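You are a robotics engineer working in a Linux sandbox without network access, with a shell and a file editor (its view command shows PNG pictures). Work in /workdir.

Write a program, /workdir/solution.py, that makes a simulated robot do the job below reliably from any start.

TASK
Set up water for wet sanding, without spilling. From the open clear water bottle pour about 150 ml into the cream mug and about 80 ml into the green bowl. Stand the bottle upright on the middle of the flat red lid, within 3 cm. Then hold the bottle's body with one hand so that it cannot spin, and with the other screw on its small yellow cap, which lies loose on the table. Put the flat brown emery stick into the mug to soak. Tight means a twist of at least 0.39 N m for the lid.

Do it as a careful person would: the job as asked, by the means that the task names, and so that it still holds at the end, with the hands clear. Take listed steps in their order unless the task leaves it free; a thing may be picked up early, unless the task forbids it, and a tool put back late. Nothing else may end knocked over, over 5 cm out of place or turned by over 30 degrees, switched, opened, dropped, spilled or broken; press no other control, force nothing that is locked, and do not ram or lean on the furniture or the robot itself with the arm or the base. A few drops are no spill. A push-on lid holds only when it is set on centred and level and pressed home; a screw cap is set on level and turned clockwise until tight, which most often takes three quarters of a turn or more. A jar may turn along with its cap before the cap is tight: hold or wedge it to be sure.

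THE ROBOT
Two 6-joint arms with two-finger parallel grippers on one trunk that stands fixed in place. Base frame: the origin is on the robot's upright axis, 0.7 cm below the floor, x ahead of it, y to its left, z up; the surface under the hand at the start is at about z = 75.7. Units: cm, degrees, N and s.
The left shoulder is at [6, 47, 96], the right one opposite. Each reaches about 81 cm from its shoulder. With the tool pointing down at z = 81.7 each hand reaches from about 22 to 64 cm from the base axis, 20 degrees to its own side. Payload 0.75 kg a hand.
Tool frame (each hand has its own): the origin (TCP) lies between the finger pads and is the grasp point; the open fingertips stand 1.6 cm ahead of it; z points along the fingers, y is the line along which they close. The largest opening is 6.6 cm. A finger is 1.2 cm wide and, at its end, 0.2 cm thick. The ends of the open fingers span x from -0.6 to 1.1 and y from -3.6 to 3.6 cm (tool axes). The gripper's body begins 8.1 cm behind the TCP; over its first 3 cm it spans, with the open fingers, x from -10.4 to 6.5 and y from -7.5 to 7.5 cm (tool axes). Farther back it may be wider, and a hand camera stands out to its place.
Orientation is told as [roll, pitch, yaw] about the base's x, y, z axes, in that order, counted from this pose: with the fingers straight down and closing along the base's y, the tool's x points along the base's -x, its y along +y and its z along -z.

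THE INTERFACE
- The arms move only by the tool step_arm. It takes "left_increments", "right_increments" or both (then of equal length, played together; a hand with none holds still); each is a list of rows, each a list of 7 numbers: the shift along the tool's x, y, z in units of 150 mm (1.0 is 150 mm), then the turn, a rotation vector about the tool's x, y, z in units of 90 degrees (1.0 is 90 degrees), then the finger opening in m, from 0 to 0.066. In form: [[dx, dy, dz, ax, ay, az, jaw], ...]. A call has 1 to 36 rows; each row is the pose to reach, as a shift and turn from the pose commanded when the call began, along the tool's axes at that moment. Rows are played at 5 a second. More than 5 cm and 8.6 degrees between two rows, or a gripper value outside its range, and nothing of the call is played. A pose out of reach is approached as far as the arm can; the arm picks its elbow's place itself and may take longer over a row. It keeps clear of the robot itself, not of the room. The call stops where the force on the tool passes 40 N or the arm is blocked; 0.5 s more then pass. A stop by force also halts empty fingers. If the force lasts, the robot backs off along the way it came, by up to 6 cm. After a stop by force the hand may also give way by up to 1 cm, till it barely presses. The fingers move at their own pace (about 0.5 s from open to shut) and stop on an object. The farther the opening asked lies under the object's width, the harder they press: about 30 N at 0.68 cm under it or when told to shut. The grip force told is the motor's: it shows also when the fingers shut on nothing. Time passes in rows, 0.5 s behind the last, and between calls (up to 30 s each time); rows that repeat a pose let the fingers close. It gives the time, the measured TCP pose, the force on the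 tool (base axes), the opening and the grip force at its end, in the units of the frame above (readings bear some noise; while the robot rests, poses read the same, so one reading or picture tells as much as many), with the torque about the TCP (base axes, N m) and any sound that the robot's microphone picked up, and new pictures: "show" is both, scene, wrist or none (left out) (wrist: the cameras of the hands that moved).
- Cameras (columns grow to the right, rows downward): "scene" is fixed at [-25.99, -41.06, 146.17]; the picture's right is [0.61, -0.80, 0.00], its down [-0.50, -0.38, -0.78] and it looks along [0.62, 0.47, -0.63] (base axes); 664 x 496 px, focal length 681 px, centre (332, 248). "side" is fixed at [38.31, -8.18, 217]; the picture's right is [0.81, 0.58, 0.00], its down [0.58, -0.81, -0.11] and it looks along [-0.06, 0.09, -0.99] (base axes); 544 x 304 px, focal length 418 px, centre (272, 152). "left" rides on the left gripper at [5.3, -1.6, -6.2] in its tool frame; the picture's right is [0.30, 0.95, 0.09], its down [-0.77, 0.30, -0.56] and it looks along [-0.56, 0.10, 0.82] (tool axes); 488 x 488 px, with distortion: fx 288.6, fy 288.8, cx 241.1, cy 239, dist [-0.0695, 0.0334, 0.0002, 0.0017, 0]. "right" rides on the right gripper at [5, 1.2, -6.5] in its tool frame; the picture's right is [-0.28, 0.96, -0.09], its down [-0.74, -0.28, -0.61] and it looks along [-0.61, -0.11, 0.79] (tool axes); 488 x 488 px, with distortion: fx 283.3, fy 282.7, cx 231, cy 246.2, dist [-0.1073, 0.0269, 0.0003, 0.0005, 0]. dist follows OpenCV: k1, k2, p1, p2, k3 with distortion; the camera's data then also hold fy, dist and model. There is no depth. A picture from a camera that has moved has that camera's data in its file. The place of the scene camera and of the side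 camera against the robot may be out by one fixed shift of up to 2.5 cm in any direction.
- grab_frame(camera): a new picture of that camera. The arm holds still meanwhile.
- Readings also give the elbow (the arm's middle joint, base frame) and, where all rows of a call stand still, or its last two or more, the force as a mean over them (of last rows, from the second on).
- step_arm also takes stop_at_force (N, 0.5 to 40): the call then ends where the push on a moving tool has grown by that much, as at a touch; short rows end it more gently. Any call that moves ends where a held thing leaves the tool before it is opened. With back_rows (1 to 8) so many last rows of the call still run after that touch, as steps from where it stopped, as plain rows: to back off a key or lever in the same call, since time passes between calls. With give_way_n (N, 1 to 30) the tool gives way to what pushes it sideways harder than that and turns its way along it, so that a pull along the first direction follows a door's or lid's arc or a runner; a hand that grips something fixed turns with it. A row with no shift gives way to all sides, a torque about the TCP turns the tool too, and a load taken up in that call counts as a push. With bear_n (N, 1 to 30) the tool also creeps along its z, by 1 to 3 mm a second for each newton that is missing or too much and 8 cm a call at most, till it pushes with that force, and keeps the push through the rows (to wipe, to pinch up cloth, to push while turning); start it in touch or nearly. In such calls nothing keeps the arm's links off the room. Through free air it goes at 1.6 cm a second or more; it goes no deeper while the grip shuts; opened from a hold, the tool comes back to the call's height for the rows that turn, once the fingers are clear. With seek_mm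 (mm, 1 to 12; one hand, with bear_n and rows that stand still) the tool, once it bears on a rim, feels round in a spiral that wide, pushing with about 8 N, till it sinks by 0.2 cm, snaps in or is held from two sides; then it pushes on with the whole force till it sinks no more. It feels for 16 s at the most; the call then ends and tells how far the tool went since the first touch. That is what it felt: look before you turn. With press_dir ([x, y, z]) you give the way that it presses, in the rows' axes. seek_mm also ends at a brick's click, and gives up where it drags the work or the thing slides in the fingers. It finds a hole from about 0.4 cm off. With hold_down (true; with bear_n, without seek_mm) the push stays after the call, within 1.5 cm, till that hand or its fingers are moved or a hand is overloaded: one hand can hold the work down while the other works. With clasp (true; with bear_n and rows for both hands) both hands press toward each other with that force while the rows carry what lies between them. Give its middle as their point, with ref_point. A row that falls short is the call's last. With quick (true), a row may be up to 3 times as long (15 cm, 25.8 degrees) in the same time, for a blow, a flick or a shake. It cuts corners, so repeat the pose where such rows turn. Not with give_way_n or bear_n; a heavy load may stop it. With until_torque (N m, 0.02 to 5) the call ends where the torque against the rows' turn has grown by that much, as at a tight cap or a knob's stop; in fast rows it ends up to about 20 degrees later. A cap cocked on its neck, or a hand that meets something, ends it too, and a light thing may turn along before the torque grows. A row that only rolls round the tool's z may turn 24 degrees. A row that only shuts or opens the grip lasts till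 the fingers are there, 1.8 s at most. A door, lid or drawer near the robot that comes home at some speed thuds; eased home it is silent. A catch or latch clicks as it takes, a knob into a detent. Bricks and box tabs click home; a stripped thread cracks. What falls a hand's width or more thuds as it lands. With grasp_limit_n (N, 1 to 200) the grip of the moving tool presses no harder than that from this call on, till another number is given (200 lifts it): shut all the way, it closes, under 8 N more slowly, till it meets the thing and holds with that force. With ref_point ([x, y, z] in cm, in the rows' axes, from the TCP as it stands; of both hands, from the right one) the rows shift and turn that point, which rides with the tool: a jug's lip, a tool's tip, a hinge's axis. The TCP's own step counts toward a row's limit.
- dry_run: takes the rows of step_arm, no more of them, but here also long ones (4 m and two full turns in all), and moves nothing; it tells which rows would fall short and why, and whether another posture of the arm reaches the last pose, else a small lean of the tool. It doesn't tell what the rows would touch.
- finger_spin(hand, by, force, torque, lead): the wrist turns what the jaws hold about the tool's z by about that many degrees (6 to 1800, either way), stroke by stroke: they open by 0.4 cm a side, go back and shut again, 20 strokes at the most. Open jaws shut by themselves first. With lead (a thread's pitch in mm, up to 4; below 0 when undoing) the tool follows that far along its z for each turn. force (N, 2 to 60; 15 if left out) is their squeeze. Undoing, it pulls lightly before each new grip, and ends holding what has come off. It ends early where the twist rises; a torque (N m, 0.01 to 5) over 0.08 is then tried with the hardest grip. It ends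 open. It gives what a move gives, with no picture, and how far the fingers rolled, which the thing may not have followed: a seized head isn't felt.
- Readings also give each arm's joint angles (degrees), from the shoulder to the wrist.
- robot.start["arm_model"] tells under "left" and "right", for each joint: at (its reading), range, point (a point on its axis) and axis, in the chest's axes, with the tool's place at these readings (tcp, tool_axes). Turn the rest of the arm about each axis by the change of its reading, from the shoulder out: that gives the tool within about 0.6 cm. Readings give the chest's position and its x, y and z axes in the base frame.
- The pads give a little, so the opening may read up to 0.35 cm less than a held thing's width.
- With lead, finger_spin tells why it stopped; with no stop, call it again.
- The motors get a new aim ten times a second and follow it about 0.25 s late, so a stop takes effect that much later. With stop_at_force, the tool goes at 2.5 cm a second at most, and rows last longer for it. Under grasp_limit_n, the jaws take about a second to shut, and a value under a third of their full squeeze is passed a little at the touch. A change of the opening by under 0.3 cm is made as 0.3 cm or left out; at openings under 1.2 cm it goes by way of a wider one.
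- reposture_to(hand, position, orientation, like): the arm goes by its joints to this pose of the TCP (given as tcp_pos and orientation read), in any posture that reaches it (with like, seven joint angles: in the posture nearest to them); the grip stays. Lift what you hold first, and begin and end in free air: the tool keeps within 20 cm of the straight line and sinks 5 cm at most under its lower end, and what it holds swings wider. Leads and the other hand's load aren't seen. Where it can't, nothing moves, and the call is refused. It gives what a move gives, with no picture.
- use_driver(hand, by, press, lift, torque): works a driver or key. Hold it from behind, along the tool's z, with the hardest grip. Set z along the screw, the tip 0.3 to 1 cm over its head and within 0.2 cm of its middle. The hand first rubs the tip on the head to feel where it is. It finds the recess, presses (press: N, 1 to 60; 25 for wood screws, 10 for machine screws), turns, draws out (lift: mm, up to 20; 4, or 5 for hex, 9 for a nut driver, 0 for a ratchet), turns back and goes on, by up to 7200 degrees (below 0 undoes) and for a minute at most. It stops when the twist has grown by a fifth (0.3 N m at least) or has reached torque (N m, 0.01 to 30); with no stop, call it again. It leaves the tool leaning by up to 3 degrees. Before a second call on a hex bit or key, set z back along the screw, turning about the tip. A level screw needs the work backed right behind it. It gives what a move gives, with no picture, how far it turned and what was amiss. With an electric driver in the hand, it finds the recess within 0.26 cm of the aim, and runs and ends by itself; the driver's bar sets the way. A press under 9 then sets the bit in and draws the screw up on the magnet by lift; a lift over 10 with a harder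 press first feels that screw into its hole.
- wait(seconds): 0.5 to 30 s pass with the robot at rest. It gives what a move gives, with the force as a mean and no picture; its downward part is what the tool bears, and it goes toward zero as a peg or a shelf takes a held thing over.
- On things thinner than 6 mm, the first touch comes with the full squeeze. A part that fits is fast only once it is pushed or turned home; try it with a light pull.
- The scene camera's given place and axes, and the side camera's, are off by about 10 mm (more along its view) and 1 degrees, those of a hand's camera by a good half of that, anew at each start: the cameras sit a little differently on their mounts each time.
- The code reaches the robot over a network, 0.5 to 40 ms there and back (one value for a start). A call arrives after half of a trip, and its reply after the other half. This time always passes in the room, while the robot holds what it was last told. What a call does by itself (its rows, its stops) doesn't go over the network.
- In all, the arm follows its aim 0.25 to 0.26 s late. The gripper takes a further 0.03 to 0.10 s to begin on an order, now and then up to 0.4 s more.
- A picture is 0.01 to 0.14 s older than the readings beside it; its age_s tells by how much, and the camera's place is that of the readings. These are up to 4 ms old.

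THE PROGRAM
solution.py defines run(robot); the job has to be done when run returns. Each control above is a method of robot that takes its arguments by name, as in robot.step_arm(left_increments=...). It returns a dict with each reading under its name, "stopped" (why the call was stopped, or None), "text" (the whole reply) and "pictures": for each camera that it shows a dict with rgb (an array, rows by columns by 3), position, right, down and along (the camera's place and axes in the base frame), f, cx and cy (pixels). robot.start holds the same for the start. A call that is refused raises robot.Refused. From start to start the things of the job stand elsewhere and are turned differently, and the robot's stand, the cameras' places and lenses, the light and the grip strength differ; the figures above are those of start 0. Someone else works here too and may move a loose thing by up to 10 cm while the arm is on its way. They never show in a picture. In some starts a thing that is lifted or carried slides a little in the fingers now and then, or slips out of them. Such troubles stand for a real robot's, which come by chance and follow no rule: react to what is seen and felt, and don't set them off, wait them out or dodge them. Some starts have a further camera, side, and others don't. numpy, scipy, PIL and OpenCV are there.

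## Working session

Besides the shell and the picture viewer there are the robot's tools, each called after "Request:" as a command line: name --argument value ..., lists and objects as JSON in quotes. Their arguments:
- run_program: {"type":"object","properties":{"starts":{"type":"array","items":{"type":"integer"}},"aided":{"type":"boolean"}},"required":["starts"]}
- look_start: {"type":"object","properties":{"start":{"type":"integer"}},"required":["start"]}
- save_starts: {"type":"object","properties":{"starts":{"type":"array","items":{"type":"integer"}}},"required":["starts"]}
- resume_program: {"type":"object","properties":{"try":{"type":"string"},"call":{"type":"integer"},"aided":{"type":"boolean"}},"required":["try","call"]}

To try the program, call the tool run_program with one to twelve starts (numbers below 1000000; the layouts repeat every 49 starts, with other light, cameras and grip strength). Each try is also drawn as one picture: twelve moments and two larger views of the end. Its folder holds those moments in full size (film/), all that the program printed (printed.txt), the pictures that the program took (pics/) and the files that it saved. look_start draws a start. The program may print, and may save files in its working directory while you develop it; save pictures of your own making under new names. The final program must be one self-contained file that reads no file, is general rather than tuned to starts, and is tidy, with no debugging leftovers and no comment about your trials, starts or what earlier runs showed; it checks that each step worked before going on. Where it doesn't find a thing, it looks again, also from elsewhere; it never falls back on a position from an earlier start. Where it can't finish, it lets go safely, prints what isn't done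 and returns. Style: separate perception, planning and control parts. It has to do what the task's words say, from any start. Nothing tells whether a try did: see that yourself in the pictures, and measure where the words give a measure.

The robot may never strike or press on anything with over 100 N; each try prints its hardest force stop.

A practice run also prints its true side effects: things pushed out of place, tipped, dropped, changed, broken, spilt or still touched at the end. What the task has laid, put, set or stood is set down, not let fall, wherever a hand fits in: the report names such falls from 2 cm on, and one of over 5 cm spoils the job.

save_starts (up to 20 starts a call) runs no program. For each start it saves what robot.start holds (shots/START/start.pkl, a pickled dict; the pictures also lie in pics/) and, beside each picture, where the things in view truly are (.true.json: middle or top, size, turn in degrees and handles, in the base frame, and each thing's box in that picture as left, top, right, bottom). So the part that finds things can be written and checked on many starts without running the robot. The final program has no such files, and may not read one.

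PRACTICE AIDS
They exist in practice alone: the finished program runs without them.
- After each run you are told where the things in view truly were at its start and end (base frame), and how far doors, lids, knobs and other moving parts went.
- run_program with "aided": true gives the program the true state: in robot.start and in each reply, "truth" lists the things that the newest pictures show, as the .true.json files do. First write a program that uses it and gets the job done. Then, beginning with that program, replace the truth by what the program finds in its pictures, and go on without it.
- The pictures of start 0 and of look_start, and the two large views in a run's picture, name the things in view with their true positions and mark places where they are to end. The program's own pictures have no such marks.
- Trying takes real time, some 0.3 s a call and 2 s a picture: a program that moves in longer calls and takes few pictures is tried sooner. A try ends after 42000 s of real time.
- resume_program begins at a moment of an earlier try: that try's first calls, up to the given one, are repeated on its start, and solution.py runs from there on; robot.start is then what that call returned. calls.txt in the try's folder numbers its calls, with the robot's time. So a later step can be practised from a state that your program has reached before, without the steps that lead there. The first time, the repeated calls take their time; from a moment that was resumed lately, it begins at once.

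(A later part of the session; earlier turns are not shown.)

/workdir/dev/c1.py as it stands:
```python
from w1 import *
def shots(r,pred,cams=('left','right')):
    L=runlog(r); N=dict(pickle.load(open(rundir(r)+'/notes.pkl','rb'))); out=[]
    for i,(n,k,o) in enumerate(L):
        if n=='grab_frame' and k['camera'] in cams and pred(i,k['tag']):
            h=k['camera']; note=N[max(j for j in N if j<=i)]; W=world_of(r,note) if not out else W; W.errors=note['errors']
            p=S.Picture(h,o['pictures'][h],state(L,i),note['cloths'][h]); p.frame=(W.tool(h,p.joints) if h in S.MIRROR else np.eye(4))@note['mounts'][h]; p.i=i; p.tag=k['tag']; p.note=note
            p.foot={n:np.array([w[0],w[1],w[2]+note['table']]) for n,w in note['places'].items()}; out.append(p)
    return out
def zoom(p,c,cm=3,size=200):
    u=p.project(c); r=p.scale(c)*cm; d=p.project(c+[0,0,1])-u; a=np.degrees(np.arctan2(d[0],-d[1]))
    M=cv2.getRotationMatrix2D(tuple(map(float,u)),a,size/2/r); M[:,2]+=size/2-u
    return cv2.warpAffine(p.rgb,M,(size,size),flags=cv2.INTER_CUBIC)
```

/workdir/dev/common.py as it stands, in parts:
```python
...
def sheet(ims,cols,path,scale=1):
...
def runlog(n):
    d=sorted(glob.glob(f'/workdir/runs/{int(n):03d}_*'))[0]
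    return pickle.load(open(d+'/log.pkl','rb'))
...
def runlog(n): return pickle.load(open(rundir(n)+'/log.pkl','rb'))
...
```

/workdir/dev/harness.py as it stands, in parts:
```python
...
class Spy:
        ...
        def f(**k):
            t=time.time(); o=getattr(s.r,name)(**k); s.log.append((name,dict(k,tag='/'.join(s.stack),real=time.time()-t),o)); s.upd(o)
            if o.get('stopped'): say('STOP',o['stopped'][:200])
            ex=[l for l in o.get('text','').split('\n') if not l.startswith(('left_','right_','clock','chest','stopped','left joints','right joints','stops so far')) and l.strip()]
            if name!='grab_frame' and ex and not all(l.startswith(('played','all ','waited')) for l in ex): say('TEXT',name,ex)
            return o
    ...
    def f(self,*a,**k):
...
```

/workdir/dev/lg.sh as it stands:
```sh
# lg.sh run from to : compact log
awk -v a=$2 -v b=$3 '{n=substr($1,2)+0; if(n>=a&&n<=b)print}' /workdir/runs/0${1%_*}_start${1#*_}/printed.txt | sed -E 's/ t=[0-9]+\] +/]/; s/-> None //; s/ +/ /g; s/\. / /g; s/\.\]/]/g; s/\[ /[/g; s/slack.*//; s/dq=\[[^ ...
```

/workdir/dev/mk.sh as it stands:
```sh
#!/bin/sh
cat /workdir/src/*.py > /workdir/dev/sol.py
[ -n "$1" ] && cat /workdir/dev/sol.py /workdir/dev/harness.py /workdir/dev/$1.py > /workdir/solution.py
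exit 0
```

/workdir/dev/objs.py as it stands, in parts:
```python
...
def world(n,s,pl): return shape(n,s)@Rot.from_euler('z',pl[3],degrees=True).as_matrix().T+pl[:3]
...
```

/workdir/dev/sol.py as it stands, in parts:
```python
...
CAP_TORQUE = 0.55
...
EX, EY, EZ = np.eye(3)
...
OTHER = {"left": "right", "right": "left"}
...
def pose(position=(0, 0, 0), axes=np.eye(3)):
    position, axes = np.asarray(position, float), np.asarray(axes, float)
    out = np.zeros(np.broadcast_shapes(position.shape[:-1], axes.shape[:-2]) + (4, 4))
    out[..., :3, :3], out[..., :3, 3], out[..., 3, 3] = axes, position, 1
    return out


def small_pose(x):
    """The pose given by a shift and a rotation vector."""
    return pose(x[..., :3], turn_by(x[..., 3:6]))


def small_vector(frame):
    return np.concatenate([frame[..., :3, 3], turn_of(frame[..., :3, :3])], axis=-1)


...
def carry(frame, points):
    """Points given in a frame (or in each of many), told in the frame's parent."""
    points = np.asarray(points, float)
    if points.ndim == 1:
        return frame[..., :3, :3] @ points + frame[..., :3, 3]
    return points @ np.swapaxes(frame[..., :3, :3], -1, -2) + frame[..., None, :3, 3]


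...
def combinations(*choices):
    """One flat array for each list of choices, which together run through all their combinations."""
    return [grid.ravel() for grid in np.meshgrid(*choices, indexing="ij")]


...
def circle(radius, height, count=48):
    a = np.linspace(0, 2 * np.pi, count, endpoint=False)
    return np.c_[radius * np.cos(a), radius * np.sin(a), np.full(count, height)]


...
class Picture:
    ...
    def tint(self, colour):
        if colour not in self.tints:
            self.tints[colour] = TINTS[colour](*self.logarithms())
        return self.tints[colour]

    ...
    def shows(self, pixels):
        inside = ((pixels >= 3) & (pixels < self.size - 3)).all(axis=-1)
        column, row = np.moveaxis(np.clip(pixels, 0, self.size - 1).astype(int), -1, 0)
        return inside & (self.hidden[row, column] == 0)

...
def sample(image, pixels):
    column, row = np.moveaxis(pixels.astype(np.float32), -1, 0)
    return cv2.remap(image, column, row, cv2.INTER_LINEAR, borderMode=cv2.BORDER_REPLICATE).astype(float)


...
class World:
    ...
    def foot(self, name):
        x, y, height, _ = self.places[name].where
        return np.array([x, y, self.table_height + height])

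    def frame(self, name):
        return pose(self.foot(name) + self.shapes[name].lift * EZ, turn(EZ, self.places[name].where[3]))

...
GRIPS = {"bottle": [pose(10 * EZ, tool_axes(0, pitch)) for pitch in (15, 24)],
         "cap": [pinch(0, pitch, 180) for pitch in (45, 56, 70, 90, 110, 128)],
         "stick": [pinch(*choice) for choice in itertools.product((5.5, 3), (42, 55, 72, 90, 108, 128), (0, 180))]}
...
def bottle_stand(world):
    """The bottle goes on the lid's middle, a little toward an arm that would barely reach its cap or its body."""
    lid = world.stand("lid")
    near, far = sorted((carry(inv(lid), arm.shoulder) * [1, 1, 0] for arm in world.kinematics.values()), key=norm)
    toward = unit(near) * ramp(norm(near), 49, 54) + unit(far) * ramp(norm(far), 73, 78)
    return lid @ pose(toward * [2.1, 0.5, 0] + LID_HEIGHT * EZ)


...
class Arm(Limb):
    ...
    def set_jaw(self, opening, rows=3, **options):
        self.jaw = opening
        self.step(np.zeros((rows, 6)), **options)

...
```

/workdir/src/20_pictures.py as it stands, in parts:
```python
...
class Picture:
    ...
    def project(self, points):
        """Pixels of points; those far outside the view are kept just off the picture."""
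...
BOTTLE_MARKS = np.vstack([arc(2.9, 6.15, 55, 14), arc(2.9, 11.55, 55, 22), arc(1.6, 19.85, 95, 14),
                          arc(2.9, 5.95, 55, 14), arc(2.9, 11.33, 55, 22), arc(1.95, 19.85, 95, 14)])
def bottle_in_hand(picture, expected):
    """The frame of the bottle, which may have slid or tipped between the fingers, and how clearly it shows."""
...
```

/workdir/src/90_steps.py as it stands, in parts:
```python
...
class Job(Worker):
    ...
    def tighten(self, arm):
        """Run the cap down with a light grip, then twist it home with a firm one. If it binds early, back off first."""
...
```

View /tmp/a.png

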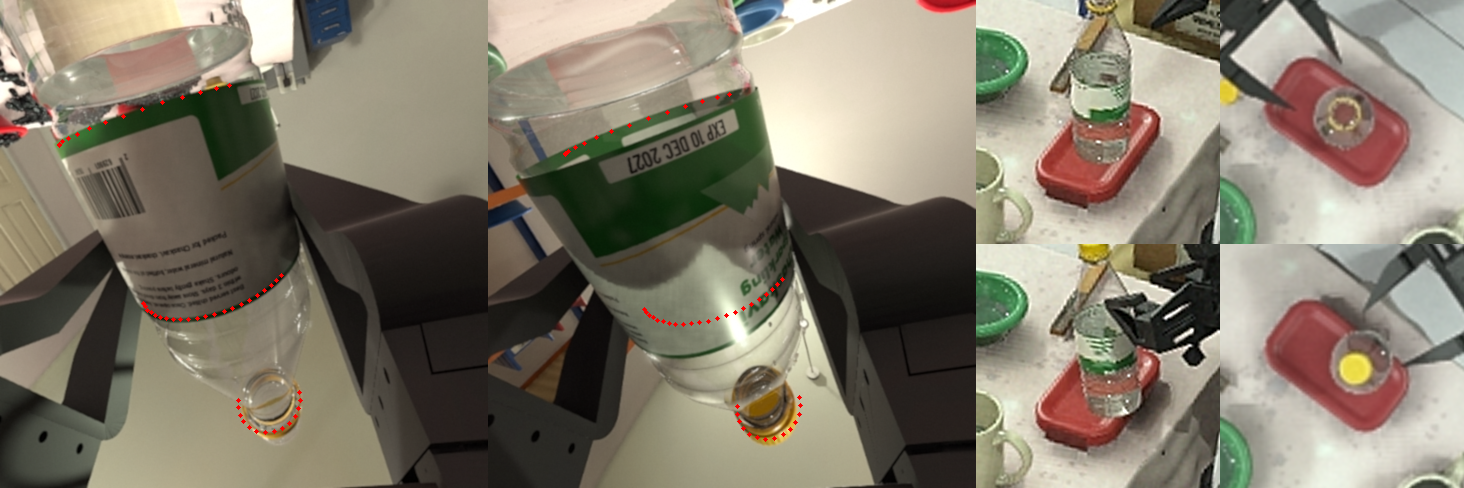

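```bash
cd /workdir/runs; for d in 019* 020*; do echo -n "$d: "; grep -E "stroke\(.*, 18, " $d/printed.txt | sed -E 's/.*, 45, ([0-9.]+)\) -> \(([0-9.]+),(.)[a-z]*\).*/\1:\2\3/' | tr '\n' ' '; awk '/screw_cap\(\)/{s=1} /soak_stick/{s=0} s' $d/printed.txt | grep -E "set_jaw\(0, 5\)" | sed -E 's/.*jaw=/hold /' | tr '\n' ' '; awk '/screw_cap\(\)/{s=1} /soak_stick/{s=0} s' $d/printed.txt | grep -E "glance" | sed -E 's/.*bottle (\[[^]]*\]).*/\1/' | sed -n '1p;$p' | tr '\n' ' '; echo; done; cd ../dev; python3 - <<'EOF'
from common import *
from w1 import *
for r in ['20_110','20_149','20_152','20_158','20_108','20_122','20_107','20_144','20_115']:
    L=runlog(r)
    I=[i for i,(n,k,o) in enumerate(L) if 'stroke' in k.get('tag','') and 'until_torque' in k]
    if not I: continue
    sp='left' if 'left_increments' in L[I[0]][1] else 'right'; h=S.OTHER[sp]
    print(r,[(L[i][2][h+'_opening'],L[i][2][h+'_finger_force'],L[i][2][sp+'_finger_force'],L[i][2][sp+'_torque'][2]) for i in I[-4:]])
EOF
```

```text
019_start100: 0.55:14.70T hold 5.57 16.8  [29.9 -6.6 77.5] [30.  -6.2 77.3] 
019_start103: 
019_start104: 
019_start106: 0.55:15.50F 0.55:3.40T hold 5.5 19.0  [30.6 -4.2 77.4] [30.3 -3.8 77.3] 
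019_start109: 
019_start117: 0.55:10.60T hold 5.51 18.6  [45.3 16.3 78.4] [45.  16.2 78.2] 
019_start119: 
019_start136: 0.55:15.90F 0.55:6.00T hold 5.54 18.9  [37.4 23.2 78.3] [37.1 22.7 78.2] 
020_start107: 0.55:15.50F 0.55:5.30T hold 5.51 16.7  [28.2 -2.  77.7] [28.3 -1.7 77.7] 
020_start108: 0.55:12.90T hold 5.48 17.7  [44.  18.8 78.2] [44.  18.6 78.1] 
020_start110: 0.55:16.00F 0.55:16.30F 0.48:10.40T hold 5.56 17.3  [ 48.2 -56.7  78.4] [ 49.2 -55.8  78.4] 
020_start115: 0.55:16.20F 0.55:15.60F 0.48:1.70T hold 5.53 17.4  [31.3 -1.7 77.5] [30.6 -1.4 77.5] 
020_start122: 0.55:11.70T hold 5.57 17.9  [28.1 -3.3 76.6] [28.1 -3.2 76.6] 
020_start143: 
020_start144: hold 5.47 17.9  hold 5.55 17.8  [28.6 -3.4 76.8] [28.3  0.1 74.5] 
020_start149: 0.55:15.80F 0.55:8.50T hold 5.54 17.6  [30.6 -7.2 77.5] [30.3 -6.7 77.4] 
020_start152: 0.55:15.40F 0.55:15.80F 0.48:15.60F 0.43:4.00T hold 5.47 17.5  [ 38.6 -10.5  77.7] [38.5 -9.6 77.6] 
020_start153: hold 5.51 17.5  hold 5.65 17.7  hold 0.0 4.9  [29.1 -8.6 78. ] [29.6 -7.3 75.6] 
020_start158: 0.55:12.30T hold 5.37 19.1  [30.7 -0.2 77.3] [30.8  0.1 77.3] 
020_start168: 
20_110 [(5.46, 17.3, 12.6, -0.31), (5.37, 17.6, 33.2, 0.36), (5.24, 18.0, 33.1, 0.47), (5.2, 16.8, 33.0, -0.24)]
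20_149 [(5.54, 17.5, 15.7, 0.03), (5.54, 17.8, 12.7, -0.42), (5.41, 17.6, 31.8, 0.44), (5.36, 17.6, 31.6, -0.07)]
20_152 [(5.4, 18.7, 33.3, 0.66), (5.3, 18.5, 32.9, 0.48), (5.23, 19.2, 33.0, 0.59), (5.23, 18.5, 33.2, 0.01)]
20_158 [(5.37, 18.4, 13.5, 0.07), (5.37, 18.8, 13.9, 0.07), (5.37, 18.3, 13.8, -0.43), (5.34, 17.5, 28.2, -0.15)]
20_108 [(5.48, 17.7, 12.9, 0.12), (5.48, 18.0, 12.7, 0.12), (5.48, 18.0, 13.0, -0.3), (5.48, 17.0, 33.2, -0.2)]
20_122 [(5.52, 19.0, 12.4, 0.07), (5.52, 19.0, 12.4, 0.09), (5.46, 17.7, 13.0, -0.32), (5.43, 17.7, 32.8, -0.05)]
20_107 [(5.51, 17.3, 12.5, 0.06), (5.51, 17.2, 12.9, -0.32), (5.25, 18.0, 32.8, 0.62), (5.25, 18.3, 32.6, 0.03)]
20_144 [(5.4, 18.1, 12.7, 0.01), (5.4, 16.5, 0.0, 0.02), (5.4, 16.8, 0.0, -0.01)]
20_115 [(5.53, 17.8, 13.0, -0.43), (5.4, 17.4, 32.8, 0.56), (5.35, 18.7, 32.6, 0.69), (5.36, 19.2, 32.9, -0.17)]
```

```bash
cd /workdir/runs; grep -hE "jaw=(4\.[89]|5\.[0-7])[0-9]* (2[3-9]|3[0-9])\." */printed.txt | head -5 | cut -c1-250; grep -lE "jaw=(4\.[89]|5\.[0-7])[0-9]* (2[3-9]|3[0-9])\." */printed.txt; grep -h "grasp_limit_n\|^SQUEEZES" */solution.py | sort | uniq -c | sort -rn | head -20 | cut -c1-200; cat /tmp/mq0.txt
```

```text
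[111 t=240] q=[  57.   33.   50.    4.   97. -113.] F=[5.3, -7.9, 3.3] jaw=4.76 0.0 q=[ 54.  35. 112. -38. -50.  19.] F=[-6.6, -7.8, 6.2] jaw=5.68 23.8
[114 t=272] q=[  57.   36.   34.    4.  110. -175.] F=[-9.8, 15.8, -11.9] jaw=6.56 0.0 q=[ 54.  35. 112. -38. -50.  19.] F=[-1.5, 0.5, 0.2] jaw=5.68 23.4
[117 t=277] q=[  57.   36.   33.    4.  111. -175.] F=[-1.2, 1.5, 0.8] jaw=0.0 16.0 q=[ 54.  35. 112. -38. -50.  19.] F=[-0.6, -1.2, 0.2] jaw=5.68 23.4
015_start16/printed.txt
     57 SQUEEZES = {"bottle": 22, "cap": 15, "stick": 20}
     57         arm.set_jaw(0, 5, grasp_limit_n=SQUEEZES[name])
     41         arm.set_jaw(0, 4, grasp_limit_n=squeeze)
     41             holder.set_jaw(0, 5, grasp_limit_n=SQUEEZES["bottle"])
      7     S.set_jaw(4.0,1,grasp_limit_n=200)
      7     H.line(T[1]); H.settle(T[1]); H.line(T[2],pace=.5); H.settle(T[2],.2); H.set_jaw(0,5,grasp_limit_n=25); H.load='x'; j.pictures(H.side); say(tr('cap','bottle'))
      4         if k==6: arm.set_jaw(0,4,grasp_limit_n=28)
      2     a.set_jaw(OPEN); a.hold(None,None); lift('empty'); a.line(t0,pace=.5); a.settle(t0,.2); a.set_jaw(0,5,grasp_limit_n=22); a.hold('bottle',g)
      1         o=roll([0]*4,0,grasp_limit_n=g); q0=q(o); say(g,t,q0)
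      1         o=roll([0]*4,0,grasp_limit_n=15); q0=q(o)
```

```bash
cd /workdir/dev; cat ed.py; cat q2.py | head -40; cat mock.py; sh lg.sh 20_143 40 120 'xxx' | cut -c1-200 | head -70
```

```text
class F:
    def __init__(s,n):
        import glob; s.p=glob.glob(f'/workdir/src/{n}*')[0]; s.s=open(s.p).read()
    def __enter__(s): return s
    def __exit__(s,t,*a):
        if t is None: open(s.p,'w').write(s.s)
    def __call__(s,a,b,n=1):
        assert s.s.count(a)>=1,('missing',a)
        assert n==0 or s.s.count(a)==n,('count',s.s.count(a),a)
        s.s=s.s.replace(a,b)
    def span(s,a,z,b):
        i=s.s.index(a); j=s.s.index(z,i+1) if z else len(s.s); s.s=s.s[:i]+b+s.s[j:]
from q1 import *
import pickle,os
def TW(s):
    f=f'/tmp/tw{s}.pkl'
    if not os.path.exists(f): W=truth_world(s); W.newest={}; W.fingers=[]; pickle.dump(W,open(f,'wb'))
    W=pickle.load(open(f,'rb'))
    if 'cap' not in W.places: W.put('cap',40,-50)
    A={h:Limb(h,W) for h in MIRROR}
    for h in A: A[h].other=A[OTHER[h]]
    return W,A
def on_lid(W,A):
    p=cheapest(plan_standing(after_grasp(a,'bottle',GRIPS['bottle'][0],PARKED*[1,1,1,1,-1,1])) for a in A.values()); T=p.tools[2]@inv(GRIPS['bottle'][0]); W.put('bottle',*T[:2,3],2.3)
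# a kinematic stand-in for the robot with flat-coloured pictures, to test the program's logic offline
import sys,warnings,os,io,contextlib,time; warnings.simplefilter('ignore')
os.environ['OPENBLAS_NUM_THREADS']='1'
import numpy as np,cv2
from common import load,mugc
from sol import INSIDES,volume_below,Kinematics,pose,turn,EZ,EX,EY,inv,norm,carry,circle,rounded_box,small_pose,read_joints,read_tool,Picture,Rotation,TOOL_DOWN,SHAPES,angle_between,heading,FINGER_EDGES
cv2.setNumThreads(1)
class Refused(Exception): pass
W={'bottle':5.7,'cap':3.0,'stick':1.7}
class Mock:
    Refused=Refused
    def __init__(s,n,trouble=0):
        st,tr,_=load(n); s.st=st; s.rng=np.random.default_rng(n+1000*trouble); s.trouble=trouble; s.clock=0; s.K={h:Kinematics(h,st) for h in('left','right')}
        s.q={h:read_joints(st,h) for h in s.K}; s.qc=dict(s.q); s.cmd={h:s.K[h].forward(s.q[h]) for h in s.K}; s.jaw={h:6.6 for h in s.K}; s.held={}
        s.z=tr['bottle']['foot_top_z'][0]; tr.setdefault('cap',dict(centre=[40,-50],yaw=0))
        s.T={k:pose([*(mugc(t) if k=='mug' else t['centre'][:2]),s.z],turn(EZ,t['yaw']+180*(k=='stick'))) for k,t in tr.items()}
        s.P={c:Picture(c,d,st) for c,d in st['pictures'].items()}; s.M={c:(inv(read_tool(st,c)) if c in s.K else np.eye(4))@p.frame for c,p in s.P.items()}
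        s.ml={'bottle':s.rng.uniform(270,410),'mug':0,'bowl':0,'spill':0}; s.twist=0; s.on=False; s.events=[]; s.npic=0
        s.start=dict(st,**s.reply(list(s.P)))
    def tool(s,h): return s.K[h].forward(s.q[h])
    def reply(s,cams=(),stopped=None,text=''):
        o=dict(clock=s.clock,stopped=stopped,text=text or stopped or '',pictures={c:s.render(c) for c in cams})
        for h in s.K:
            T=s.tool(h); o.update({h+'_tcp_pos':T[:3,3],h+'_orientation':Rotation.from_matrix(T[:3,:3]@TOOL_DOWN).as_euler('xyz',degrees=True),h+'_wrist_force':[0,0,0],h+'_torque':[0,0,0],h+'_opening':s.jaw[h],h+'_finger_force':15*(h in s.held),h+'_joint angles':np.insert(s.q[h],2,0).round(1)})
        o['truth']=[dict(name={'cap':'lid'}.get(k,k),size=[3 if k=='cap' else 9],centre=T[:3,3]+(k=='mug')*1.9*T[:3,0],foot_top_z=[round(T[2,3],1)]*2,yaw=round(heading(T[:3,0])),tilt=round(angle_between(T[:3,2],EZ))) for k,T in s.T.items()]
        return o
    def render(s,c):
        s.npic+=1; p=s.P[c]; p.frame=(s.tool(c) if c in s.K else np.eye(4))@s.M[c]; im=np.full(np.multiply(p.rgb.shape,[3,3,1]),205,np.uint8); L=[]; eye=p.frame[:3,3]
        def add(T,pts,col,bias=0): L.append((norm(carry(T,[0,0,2])-eye)+bias,carry(T,pts),col))
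        T=s.T; body=lambda n:SHAPES[n].points+SHAPES[n].lift*EZ
        add(T['lid'],body('lid'),(190,50,50),30); add(T['bowl'],body('bowl'),(70,160,90),10); add(T['cap'],body('cap'),(215,190,40),-4*(T['cap'][2,3]>s.z+5))
        add(T['mug'],body('mug'),(150,140,115)); add(T['mug'],circle(3.9,9.4),(215,205,180),-.001); add(T['mug'],circle(3.55,9.4),(100,92,75),-.002)
        for v,col,bias in(('mug',(85,85,90),-.003),('bowl',(95,125,100),9.99)):
            if s.ml[v]>8:
                I=INSIDES[v]; H=np.linspace(I[0,0],I[-1,0],30); h=np.interp(s.ml[v],[volume_below(v,x) for x in H],H); e=carry(inv(T[v]),eye); D=circle(np.interp(h,*I.T),h); D=D+(e-D)*(I[-1,0]-h)/(e[2]-h)
                a,Q=cv2.intersectConvexConvex(np.float32(D[:,:2]),np.float32(circle(I[-1,1],0)[:,:2]))
                if a>.01 and e[2]>12: add(T[v],np.c_[Q[:,0],np.full(len(Q),I[-1,0])],col,bias)
        add(T['mug'],[[x,y,z] for x in(4.2,7.6) for y in(-.5,.5) for z in(3.5,8.4)],(190,180,150),.5)
        for (a,b),col in(((-8,1.5),(70,50,40)),((1.5,8),(160,120,80))): add(T['stick'],[[x,y,z] for x in(a,b) for y in(-.88,.88) for z in(0,.9)],col)
        B=T['bottle']; e=carry(inv(B),eye); a0=heading(e)
        for lo,hi,col in((6.05,6.6,(90,170,110)),(6.6,11.45,(200,200,200)),(11.45,12.1,(90,170,110))):
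            half=np.degrees(np.arccos(min(2.9/norm(e[:2]),1))); A=np.linspace(-half,half,13)+a0
            for u,v in zip(A,A[1:]): add(B@pose(9*EZ),[turn(EZ,w)@[2.9,0,z-9] for w in(u,v) for z in(lo,hi)],col)
        add(B@pose(19*EZ),body('bottle')-19*EZ,(205,185,70))
        if c in s.K:
            for sg in(1,-1): add(s.tool(c),(np.vstack([FINGER_EDGES.reshape(-1,3),[[-2.4,.6,-4.5],[-2.4,2.5,-4]]])+EY*s.jaw[c]/2)*[1,sg,1],(30,30,30),-50 if s.held.get(c,[0])[0]!='cap' else 9)
        for _,P,col in sorted(L,key=lambda l:-l[0]):
            loc=carry(inv(p.frame),P)
            if (loc[:,2]>norm(loc[:,:2],axis=1)/1.9).mean()>.5: cv2.fillConvexPoly(im,cv2.convexHull(((p.project(P)*3+1)*16).astype(np.int32)),col,cv2.LINE_8,4)
        F=p.frame; return dict(s.st['pictures'][c],rgb=cv2.GaussianBlur(cv2.resize(im,None,fx=1/3,fy=1/3,interpolation=cv2.INTER_AREA),(0,0),.5),position=F[:3,3],right=F[:3,0],down=F[:3,1],along=F[:3,2])
    def grab_frame(s,camera): s.clock+=.2; return s.reply([camera])
    def wait(s,seconds):
        for _ in range(int(seconds*5)): s.tick()
        return s.reply()
    def tick(s):
        s.clock+=.2; B=s.T['bottle']; t=angle_between(B[:3,2],EZ); over=s.ml['bottle']-np.interp(t,[60,70,76,80,86,92,96,100],[447,422,384,327,201,77,20,4])
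        if s.on: s.T['cap']=B@pose(20.6*EZ); s.events+=['capfall']*bool(t>20 and 'capfall' not in s.events)
        if over>0:
            lip=carry(B,[0,0,21.3]); v=next((v for v,r in(('mug',3),('bowl',5)) if norm((lip-s.T[v][:3,3])[:2])<r),'spill'); s.ml[v]+=over*.08; s.ml['bottle']-=over*.08
    def drop(s,h):
        n,_=s.held.pop(h); T=s.T[n]; mid=T[:3,3]; B=s.T['bottle']; z=s.z
        if n=='stick' and norm((carry(T,[-8,0,0])-s.T['mug'][:3,3])[:2])<3.3 and T[2,0]>.7: s.events.append('soak'); return
        if n=='bottle' and norm((mid-s.T['lid'][:3,3])[:2])<4: z+=2.3
        if n=='cap' and norm((mid-B[:3,3])[:2])<.35: z=B[2,3]+20.6; mid=np.r_[B[:2,3],mid[2]]; s.on=True
        if mid[2]-z>1.5: s.events.append(f'fall {n} {mid[2]-z:.0f}')
        s.T[n]=pose([*mid[:2],z],turn(EZ,heading(T[:3,0])))
    def between(s,h):
        T=s.tool(h)
        for n,tip,lo,hi in(('cap',1.1,[-1,-1,-.1],[1,1,1.7]),('stick',1.1,[-8,-1,-.2],[8,1,1.4]),('bottle',0,[-1.5,-1.5,2],[1.5,1.5,15])):
            p=carry(inv(s.T[n])@T,[0,0,tip])
            if (p>lo).all() and (p<hi).all(): return n
    def step_arm(s,show=None,**k):
        for h in s.K:
            R=np.array(k.get(h+'_increments',[])); C=s.cmd[h]; prev=C
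            if len(R)>36: raise Refused('rows')
            for r in R:
                T=C@small_pose(r[:6]*np.repeat([15,90],3)); D=inv(prev)@T; prev=T
                if norm(D[:3,3])>5 or np.degrees(Rotation.from_matrix(D[:3,:3]).magnitude())>(8.6 if r[:5].any() else 24) or not 0<=r[6]<=.066: raise Refused('long row')
            for r in R:
                s.cmd[h]=C@small_pose(r[:6]*np.repeat([15,90],3)); Q=[s.K[h].inverse(s.cmd[h],b) for b in(1,-1)]; q=min(Q,key=lambda q:np.abs(q-s.qc[h]).sum())
                if s.K[h].margin(q)<-2 or np.abs(q-s.qc[h]).max()>100:
                    if 'reach' not in s.events: s.events.append('reach')
                    if np.isnan(q).any(): continue
                s.qc[h]=q; f=np.array([.1,.9,.4,.1,.25,.1]); t=q+[0,.9+.7*(s.held.get(h,[0])[0]=='bottle'),.35,0,0,0]; s.q[h]=np.clip(s.q[h],t-f,t+f); j=r[6]*100
                if h in s.held:
                    n,g=s.held[h]
                    if j>W[n]: s.drop(h)
                    else:
                        s.T[n]=s.tool(h)@g; T=s.T[n]
                        if n!='stick' and T[2,2]>.99:
                            d=norm((T-s.T['bottle'])[:2,3]); z=s.z+2.3*(norm((T-s.T['lid'])[:2,3])<4)+(n=='cap')*(20.6 if d<.12 else 21.25 if d<2.5 else 0)
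                            if T[2,3]<z:
                                t=s.tool(h); t[2,3]+=z-T[2,3]; s.q[h]=s.K[h].inverse(t,np.sign(q[4])); T[2,3]=z
                        if s.trouble and s.z+3<T[2,3]<s.z+6 and T[2,2]>.9 and s.rng.random()<.1 and not any(e.startswith('slip '+n) for e in s.events):
                            s.events.append('slip '+n)
                            if n=='bottle': s.held[h]=(n,g@pose(-2*EZ))
                            else: s.drop(h); s.jaw[h]=0; s.cmd[h]=s.tool(h); return s.reply(stopped='the held thing left the tool; the commanded pose is now the measured one')
                if h not in s.held:
                    n=s.between(h); s.jaw[h]=j
                    if n=='cap' and j<W[n] and s.on:
                        s.jaw[h]=W[n]
                        if n=='cap' and 'until_torque' in k:
                            s.twist+=R[0,5]*90
                            if s.twist>260:
                                if 'tight' not in s.events: s.events.append('tight' if 5.7 in s.jaw.values() else 'unheld')
                                s.cmd[h]=s.tool(h); return s.reply(stopped='the torque grew by the amount asked; the commanded pose is now the measured one')
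                    elif n and j<W[n]: s.held[h]=(n,inv(s.tool(h))@s.T[n]); s.jaw[h]=W[n]
                s.tick()
                if s.trouble and s.clock>40 and s.rng.random()<.004:
                    n=s.rng.choice(list(s.T)); T=s.T[n]@pose([*s.rng.uniform(-7,7,2),0],turn(EZ,s.rng.uniform(-30,30)))
                    if T[2,3]<s.z+.1 and T[0,3]>25 and all(norm((T-U)[:2,3])>12 for m,U in s.T.items() if m!=n) and all(norm((s.T[n]-U)[:2,3])>5 for m,U in s.T.items() if m!=n) and all(norm((s.tool(a)-s.T[n])[:3,3])>22 for a in s.K): s.T[n]=T; s.events.append(f'moved {n}@{s.clock:.0f}')
        s.tick(); s.tick(); return s.reply([h for h in s.K if h+'_increments' in k] if show=='wrist' else [])
    def finger_spin(s,hand,by,**k):
        s.clock+=8; s.jaw[hand]=3.8; text=f'rolled {by} degrees'
        if s.between(hand)=='cap':
            s.twist+=abs(by)
            if s.twist>300: s.events.append('tight' if s.held else 'unheld'); text='the twist reached 0.55 N m'
        return s.reply(text=text)
def once(n,trouble=0):
    import runpy
    os.makedirs(f'/tmp/m/{n}',exist_ok=True); os.chdir(f'/tmp/m/{n}'); R=Mock(n,trouble); t=time.time(); G=runpy.run_path(SRC); G['run'].__globals__['dump']=lambda:0
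    with open('printed.txt','w') as f, contextlib.redirect_stdout(f): G['run'](R)
    txt=open('printed.txt').read().strip(' .\n').split('\n'); bad=[(l[:28]+l[l.rfind("("):] if l[0]=="N" else l[:130]) for l in txt if l.startswith(('Not done','<run_path>')) or 'Error' in l[:25]]
    if os.environ.get('Q') and not bad and R.events[-1:]==['soak'] and set(R.events)<={'soak','tight'} and R.ml['spill']<1 and abs(R.ml['mug']-150)<12 and abs(R.ml['bowl']-80)<8 and 'RAISED' not in ''.join(txt): return f"{n}:{R.clock:.0f}/{R.ml['mug']:.0f}/{R.ml['bowl']:.0f}"
    return f"{n} sim {R.clock:.0f} cpu {time.time()-t:.0f} pics {R.npic} ml {R.ml['mug']:.0f}/{R.ml['bowl']:.0f}/{R.ml['spill']:.0f} lid {norm((R.T['bottle']-R.T['lid'])[:2,3]):.1f} {','.join(R.events)} {bad or ''}"
SRC='/workdir/solution.py'
if __name__=='__main__':
    import shutil; from multiprocessing import Pool; from functools import partial
    SRC=f'/tmp/sol_{os.getpid()}.py'; shutil.copy('/workdir/solution.py',SRC)
    with Pool(2,maxtasksperchild=1) as P:
        for r in P.imap(partial(once,trouble=int(sys.argv[2]) if len(sys.argv)>2 else 0),eval(sys.argv[1])): print(r if len(r)<19 else '\n'+r+'\n',end=' ',flush=True)
[40]r line([27.7 5.6 78.9]) err=[-0.01 0.02 -0.05] [0.1 -0.1 0.1] q=[62 46 73 21 47 -62] F=[10.9, 20.4, -8.3] jaw=4.61 0.0 
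[41]r line([27.4 6.6 76.1]) err=[-0.06 0.04 0.46] [0.3 0.1 -0.1] q=[63 50 71 21 45 -62] F=[-7.6, -17.1, 5.4] jaw=4.61 0.1 
[42]r line([27.4 6.6 76.1]) err=[-0.01 -0.02 -0.04] [0 0 -0.2] q=[63 51 71 21 45 -62] F=[-6.4, -15.5, 6.2] jaw=4.61 0.0 
[42]reach(right, cap, (19.4 right #4), 4.60) -> True 
[43]r set_jaw(0, 5) q=[64 51 70 21 45 -62] F=[-10.7, -19.1, 5.2] jaw=3.07 14.2 
[43]grasp(right, cap) grip [-0.23 0 1.82] 
[44]r line([27.3 6.7 83.1]) err=[-0.17 -0.17 -0.55] [-0.6 0 0.5] q=[64 44 69 18 53 -58] F=[-1.2, -0.6, -9.3] jaw=3.07 14.4 
[44]take(cap, .) -> (right,(10.8 right #43)) 
[44]set_down(right, (10.8 right #43))
[45]r travel([49.9 45.5 74.9 10.9 40.2 -29.3])  q=[50 45 74 11 41 -29] F=[1.4, 1.9, 5.0] jaw=3.07 14.8 
[46]r line([41.9 -0.2 77.3]) err=[0.08 0.02 0.15] [0.3 -0.1 -0.1] q=[50 49 72 11 40 -29] F=[-12.1, -15.3, 4.6] jaw=3.07 14.8 
[47]r line([41.9 -0.2 76 ]) err=[0.09 0.1 0.13] [0.3 -0.2 -0.2] q=[50 50 71 11 38 -29] F=[-8.3, -8.8, 5.3] jaw=3.07 14.4 
[47]let_go(right)
[48]r set_jaw(4.60) q=[50 50 71 11 38 -29] F=[-8.1, -10.0, 5.0] jaw=4.58 0.1 
[49]r line([41.6 -1.1 78.9]) err=[-0.17 -0.03 -0.37] [-0.1 0.2 0.2] q=[50 46 75 11 40 -29] F=[12.6, 15.6, -9.1] jaw=4.58 0.0 
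[50]r line([40.9 -3 84.6]) err=[0.06 -0.03 -0.15] [-0.2 0.2 0.1] q=[49 37 80 11 44 -29] F=[14.3, 16.4, -6.6] jaw=4.58 0.0 
[50]pour(mug)
[50]bring(bottle, ., mug)
[50]take(bottle, .)
[50]pick_up(bottle, (3.4 right #0))
[50]reach(right, bottle, (3.4 right #0), 6.60)
[51]r set_jaw(6.60, 1) q=[49 37 80 11 44 -29] F=[15.7, 18.1, -5.4] jaw=6.58 0.1 
[52]r travel([55.2 36.5 95.8 -28.4 -31.3 19.2])  q=[55 36 96 -27 -31 18] F=[2.4, 2.5, 6.9] jaw=6.58 0.1 
[55]glance(right, bottle) -> True bottle [40.4 13.8 74.4] ri9sc8; 
[56]r line([40.4 13.8 91.4]) err=[-0.06 -0.11 0.08] [-0.5 -0.5 0 ] q=[57 45 78 -36 -22 28] F=[-9.6, -17.9, 4.6] jaw=6.58 0.2 
[57]glance(right, bottle) -> True bottle [40.3 13.8 74.3] ri8; 
[58]r line([40.3 13.8 91.3]) err=[0.05 0.01 0.03] [-0 0.4 -0 ] q=[57 46 77 -36 -22 29] F=[-10.0, -15.3, 5.8] jaw=6.58 0.1 
[59]r line([40.3 13.8 84.3]) err=[-0.15 0.15 0.04] [-0.2 0.1 0.3] q=[57 54 76 -28 -28 20] F=[-9.6, -15.1, 8.8] jaw=6.58 0.0 
[60]r line([40.3 13.8 84.3]) err=[0.18 0.04 0.18] [0.4 -0.4 -0.2] q=[57 54 76 -27 -29 18] F=[1.7, 3.4, 3.8] jaw=6.58 0.0 
[61]r line([40.3 13.8 84.3]) err=[0.2 -0.12 -0.1 ] [-0.2 -0.1 0.1] q=[57 54 76 -28 -28 20] F=[5.1, 9.7, -8.8] jaw=6.58 0.1 
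[62]r line([40.3 13.8 84.3]) err=[0.06 -0.02 -0.09] [-0.1 -0 -0.2] q=[57 54 76 -27 -28 19] F=[11.6, 17.6, -9.4] jaw=6.58 0.0 
[62]reach(right, bottle, (3.4 right #0), 6.60) -> True 
[63]r set_jaw(0, 5) q=[57 54 76 -26 -29 18] F=[12.3, 17.6, -2.9] jaw=5.59 17.0 
[63]grasp(right, bottle) grip [-0.02 0 9.93] 
[64]STOP stopped in row 5 (right hand): the force on the tool passed its limit at 40 N (the readings are from after the stop); the commanded pose is now the measured one
[64]r line([40.3 13.8 91.2]) RAISED Stopped('stopped in row 5 (right hand): the force on the tool passed its limit at 40 N (the readings are from after the stop); the commanded pose is n
[64]pick_up(bottle, (3.4 right #0)) RAISED Stopped('stopped in row 5 (right hand): the force on the tool passed its limit at 40 N (the readings are from after the stop); the commanded pose i
[64]take(bottle, .) RAISED Stopped('stopped in row 5 (right hand): the force on the tool passed its limit at 40 N (the readings are from after the stop); the commanded pose is n
[64]bring(bottle, ., mug) RAISED Stopped('stopped in row 5 (right hand): the force on the tool passed its limit at 40 N (the readings are from after the stop); the commanded pose is n
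[64]pour(mug) RAISED Stopped('stopped in row 5 (right hand): the force on the tool passed its limit at 40 N (the readings are from after the stop); the commanded pose is n
[64]recover()
[64]pour(mug)
[64]bring(bottle, ., mug)
[64]take(bottle, .)
[64]take(bottle, .) -> (right,(2.9 right #291)) 
[65]STOP stopped in row 4 (right hand): the force on the tool passed its limit at 40 N (the readings are from after the stop); the commanded pose is now the measured one
[66]STOP stopped in row 4 (right hand): the force on the tool passed its limit at 40 N (the readings are from after the stop); the commanded pose is now the measured one
[67]STOP stopped in row 4 (right hand): the force on the tool passed its limit at 40 N (the readings are from after the stop); the commanded pose is now the measured one
[68]STOP stopped in row 5 (right hand): the force on the tool passed its limit at 40 N (the readings are from after the stop); the commanded pose is now the measured one
[68]r travel([63.5 47.8 82.6 -0.8 -24.7 -55.6]) RAISED Failed('the right arm is held up on its way')
[68]bring(bottle, ., mug) RAISED Failed('the right arm is held up on its way')
[68]pour(mug) RAISED Failed('the right arm is held up on its way')
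[68]recover()
[68]pour(mug)
[68]bring(bottle, ., mug)
[68]take(bottle, .)
[68]take(bottle, .) -> (right,(2.9 right #291)) 
[69]STOP stopped in row 4 (right hand): the force on the tool passed its limit at 40 N (the readings are from after the stop); the commanded pose is now the measured one
[70]STOP stopped in row 4 (right hand): the force on the tool passed its limit at 40 N (the readings are from after the stop); the commanded pose is now the measured one
[71]STOP stopped in row 5 (right hand): the force on the tool passed its limit at 40 N (the readings are from after the stop); the commanded pose is now the measured one
[72]STOP stopped in row 5 (right hand): the force on the tool passed its limit at 40 N (the readings are from after the stop); the commanded pose is now the measured one
[72]r travel([63.5 47.8 82.6 -0.8 -24.7 -55.6]) RAISED Failed('the right arm is held up on its way')
[72]bring(bottle, ., mug) RAISED Failed('the right arm is held up on its way')
[72]pour(mug) RAISED Failed('the right arm is held up on its way')
[72]recover()
[72]pour(mug)
[72]bring(bottle, ., mug)
[72]take(bottle, .)
[72]take(bottle, .) -> (right,(2.9 right #291)) 
[73]STOP stopped in row 4 (right hand): the force on the tool passed its limit at 40 N (the readings are from after the stop); the commanded pose is now the measured one
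```

```bash
cd /workdir/dev; python3 - <<'EOF'
from ed import F
with F('20') as f:
    f('''    changes = np.column_stack(combinations(np.arange(-1.2, 1.3, 0.3), 0, np.arange(-4, 3, 0.12), 0, np.arange(-12, 13, 1.5), 0))
''','''    depths, heights, tilts = np.arange(-2.4, 1.3, 0.3), np.arange(-4, 3, 0.12), np.arange(-15, 16, 1.5)
    changes = np.column_stack(combinations(depths, 0, heights, 0, tilts, 0))
''')
with F('05') as f:
    f('CAP_TORQUE = 0.55','CAP_TORQUE = 0.52')
with F('90') as f:
    f('''        offset = self.world.foot("bottle") - self.world.foot("lid")
        return norm(offset[:2]) < 2.7 and not any(arm.load == "bottle" for arm in self.arms.values())
''','''        """Whether the bottle stands free, near the lid's middle and where it was meant to."""
        offsets = self.world.foot("bottle") - [self.world.foot("lid"), bottle_stand(self.world)[:3, 3]]
        return all(norm(offsets[:, :2], axis=1) < [2.7, 1.2]) and all(arm.load != "bottle" for arm in self.arms.values())
''')
    f('''        try:
            self.tighten(spinner)
''','''        try:
            holder.set_jaw(0, 2, grasp_limit_n=FIRM)
            self.tighten(spinner)
''')
    f('''18, 45, torque)[1]
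                   for torque in (CAP_TORQUE, CAP_TORQUE, 0.48, 0.43)):''','''18, FIRM, torque)[1]
                   for torque in CAP_TORQUE * np.array([1, 1, 0.9, 0.82])):''')
with F('80') as f:
    f('''SQUEEZES = {"bottle": 22, "cap": 24, "stick": 20}
''','''SQUEEZES = {"bottle": 22, "cap": 24, "stick": 20}
FIRM = 45
''')
EOF
sh mk.sh; python3 - <<'EOF'
from c1 import *
import time
from numpy.linalg import inv
P=shots('20_110',lambda i,t: i in (316,429),('right',))
ims=[]
for p in P:
    tool=p.frame@inv(p.note['mounts']['right']); E=tool@inv(S.GRIPS['bottle'][0]); t=time.time()
    F,c=S.bottle_in_hand(p,E); print(c,time.time()-t,S.small_vector(S.pose(-10*S.EZ)@inv(E)@F@S.pose(10*S.EZ)).round(2))
    im=p.rgb.copy()
    for q in p.project(S.carry(F,S.BOTTLE_MARKS[:50])): cv2.circle(im,tuple(q.astype(int).tolist()),2,(255,0,0),-1)
    ims.append(im)
sheet(ims,3,'/tmp/a.png')
EOF
sleep 400; cat /tmp/mq0.txt
```

```text
0.7055247344785333 0.36966466903686523 [-0.2  -0.32  0.03 -0.1  -1.45 -0.  ]
0.42462402595000265 0.1765153408050537 [-0.14  0.02  0.34 -1.6  -2.15  0.  ]
```

View /tmp/a.png

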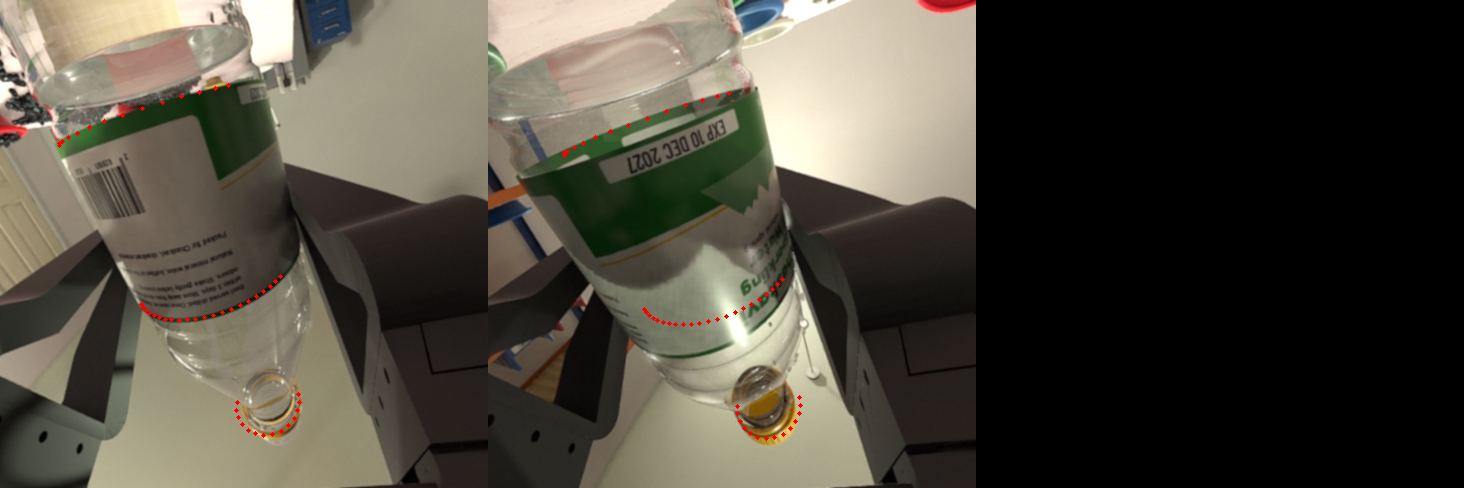

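```bash
cd /workdir/dev; python3 - <<'EOF'
from c1 import *
from sol import *
P=shots('20_110',lambda i,t: i in (429,),('right',))
p=P[0]
tool=p.frame@inv(p.note['mounts']['right']); E=tool@inv(S.GRIPS['bottle'][0])
def frames(c): return E @ pose(10 * EZ) @ small_pose(c) @ pose(-10 * EZ)
def votes(c):
    pixels = p.project(carry(frames(c), BOTTLE_MARKS))
    on, beside = np.split(np.where(p.shows(pixels), sample(p.tint("print"), pixels), np.nan), 2, axis=1)
    return np.nan_to_num(on - beside).mean(axis=1)
rng=np.random.default_rng(0); B=[]
for k in range(20):
    c=rng.uniform([-3,-1,-2,-6,-20,0],[1,1,2,6,20,0],(30000,6)); v=votes(c); b=c[v.argmax()]
    for s in (1,.5,.3,.1):
        c=b+rng.normal(size=(2000,6))*[.2,.1,.1,1,1,0]*s; v=votes(c); b=c[v.argmax()]
    B.append((v.max(),b))
B.sort(key=lambda x:-x[0])
for v,b in B[:6]: print(round(v,2),b.round(2),b**2 @ [0.04, 0.1, 0.002, 0.002, 0.0004, 0])
EOF
cat /tmp/mq0.txt
```

```text
0.55 [-1.22 -0.2   0.24 -2.61  4.11  0.  ] 0.08355374773674491
0.55 [-1.22 -0.2   0.24 -2.61  4.12  0.  ] 0.0835661271379573
0.55 [-1.21 -0.19  0.24 -2.71  4.08  0.  ] 0.08408235771518636
0.55 [-1.21 -0.19  0.24 -2.75  4.08  0.  ] 0.084483774827529
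0.55 [-1.22 -0.2   0.24 -2.66  4.07  0.  ] 0.08404273246473423
0.55 [-1.21 -0.2   0.23 -2.6   4.15  0.  ] 0.08335340641871893
```

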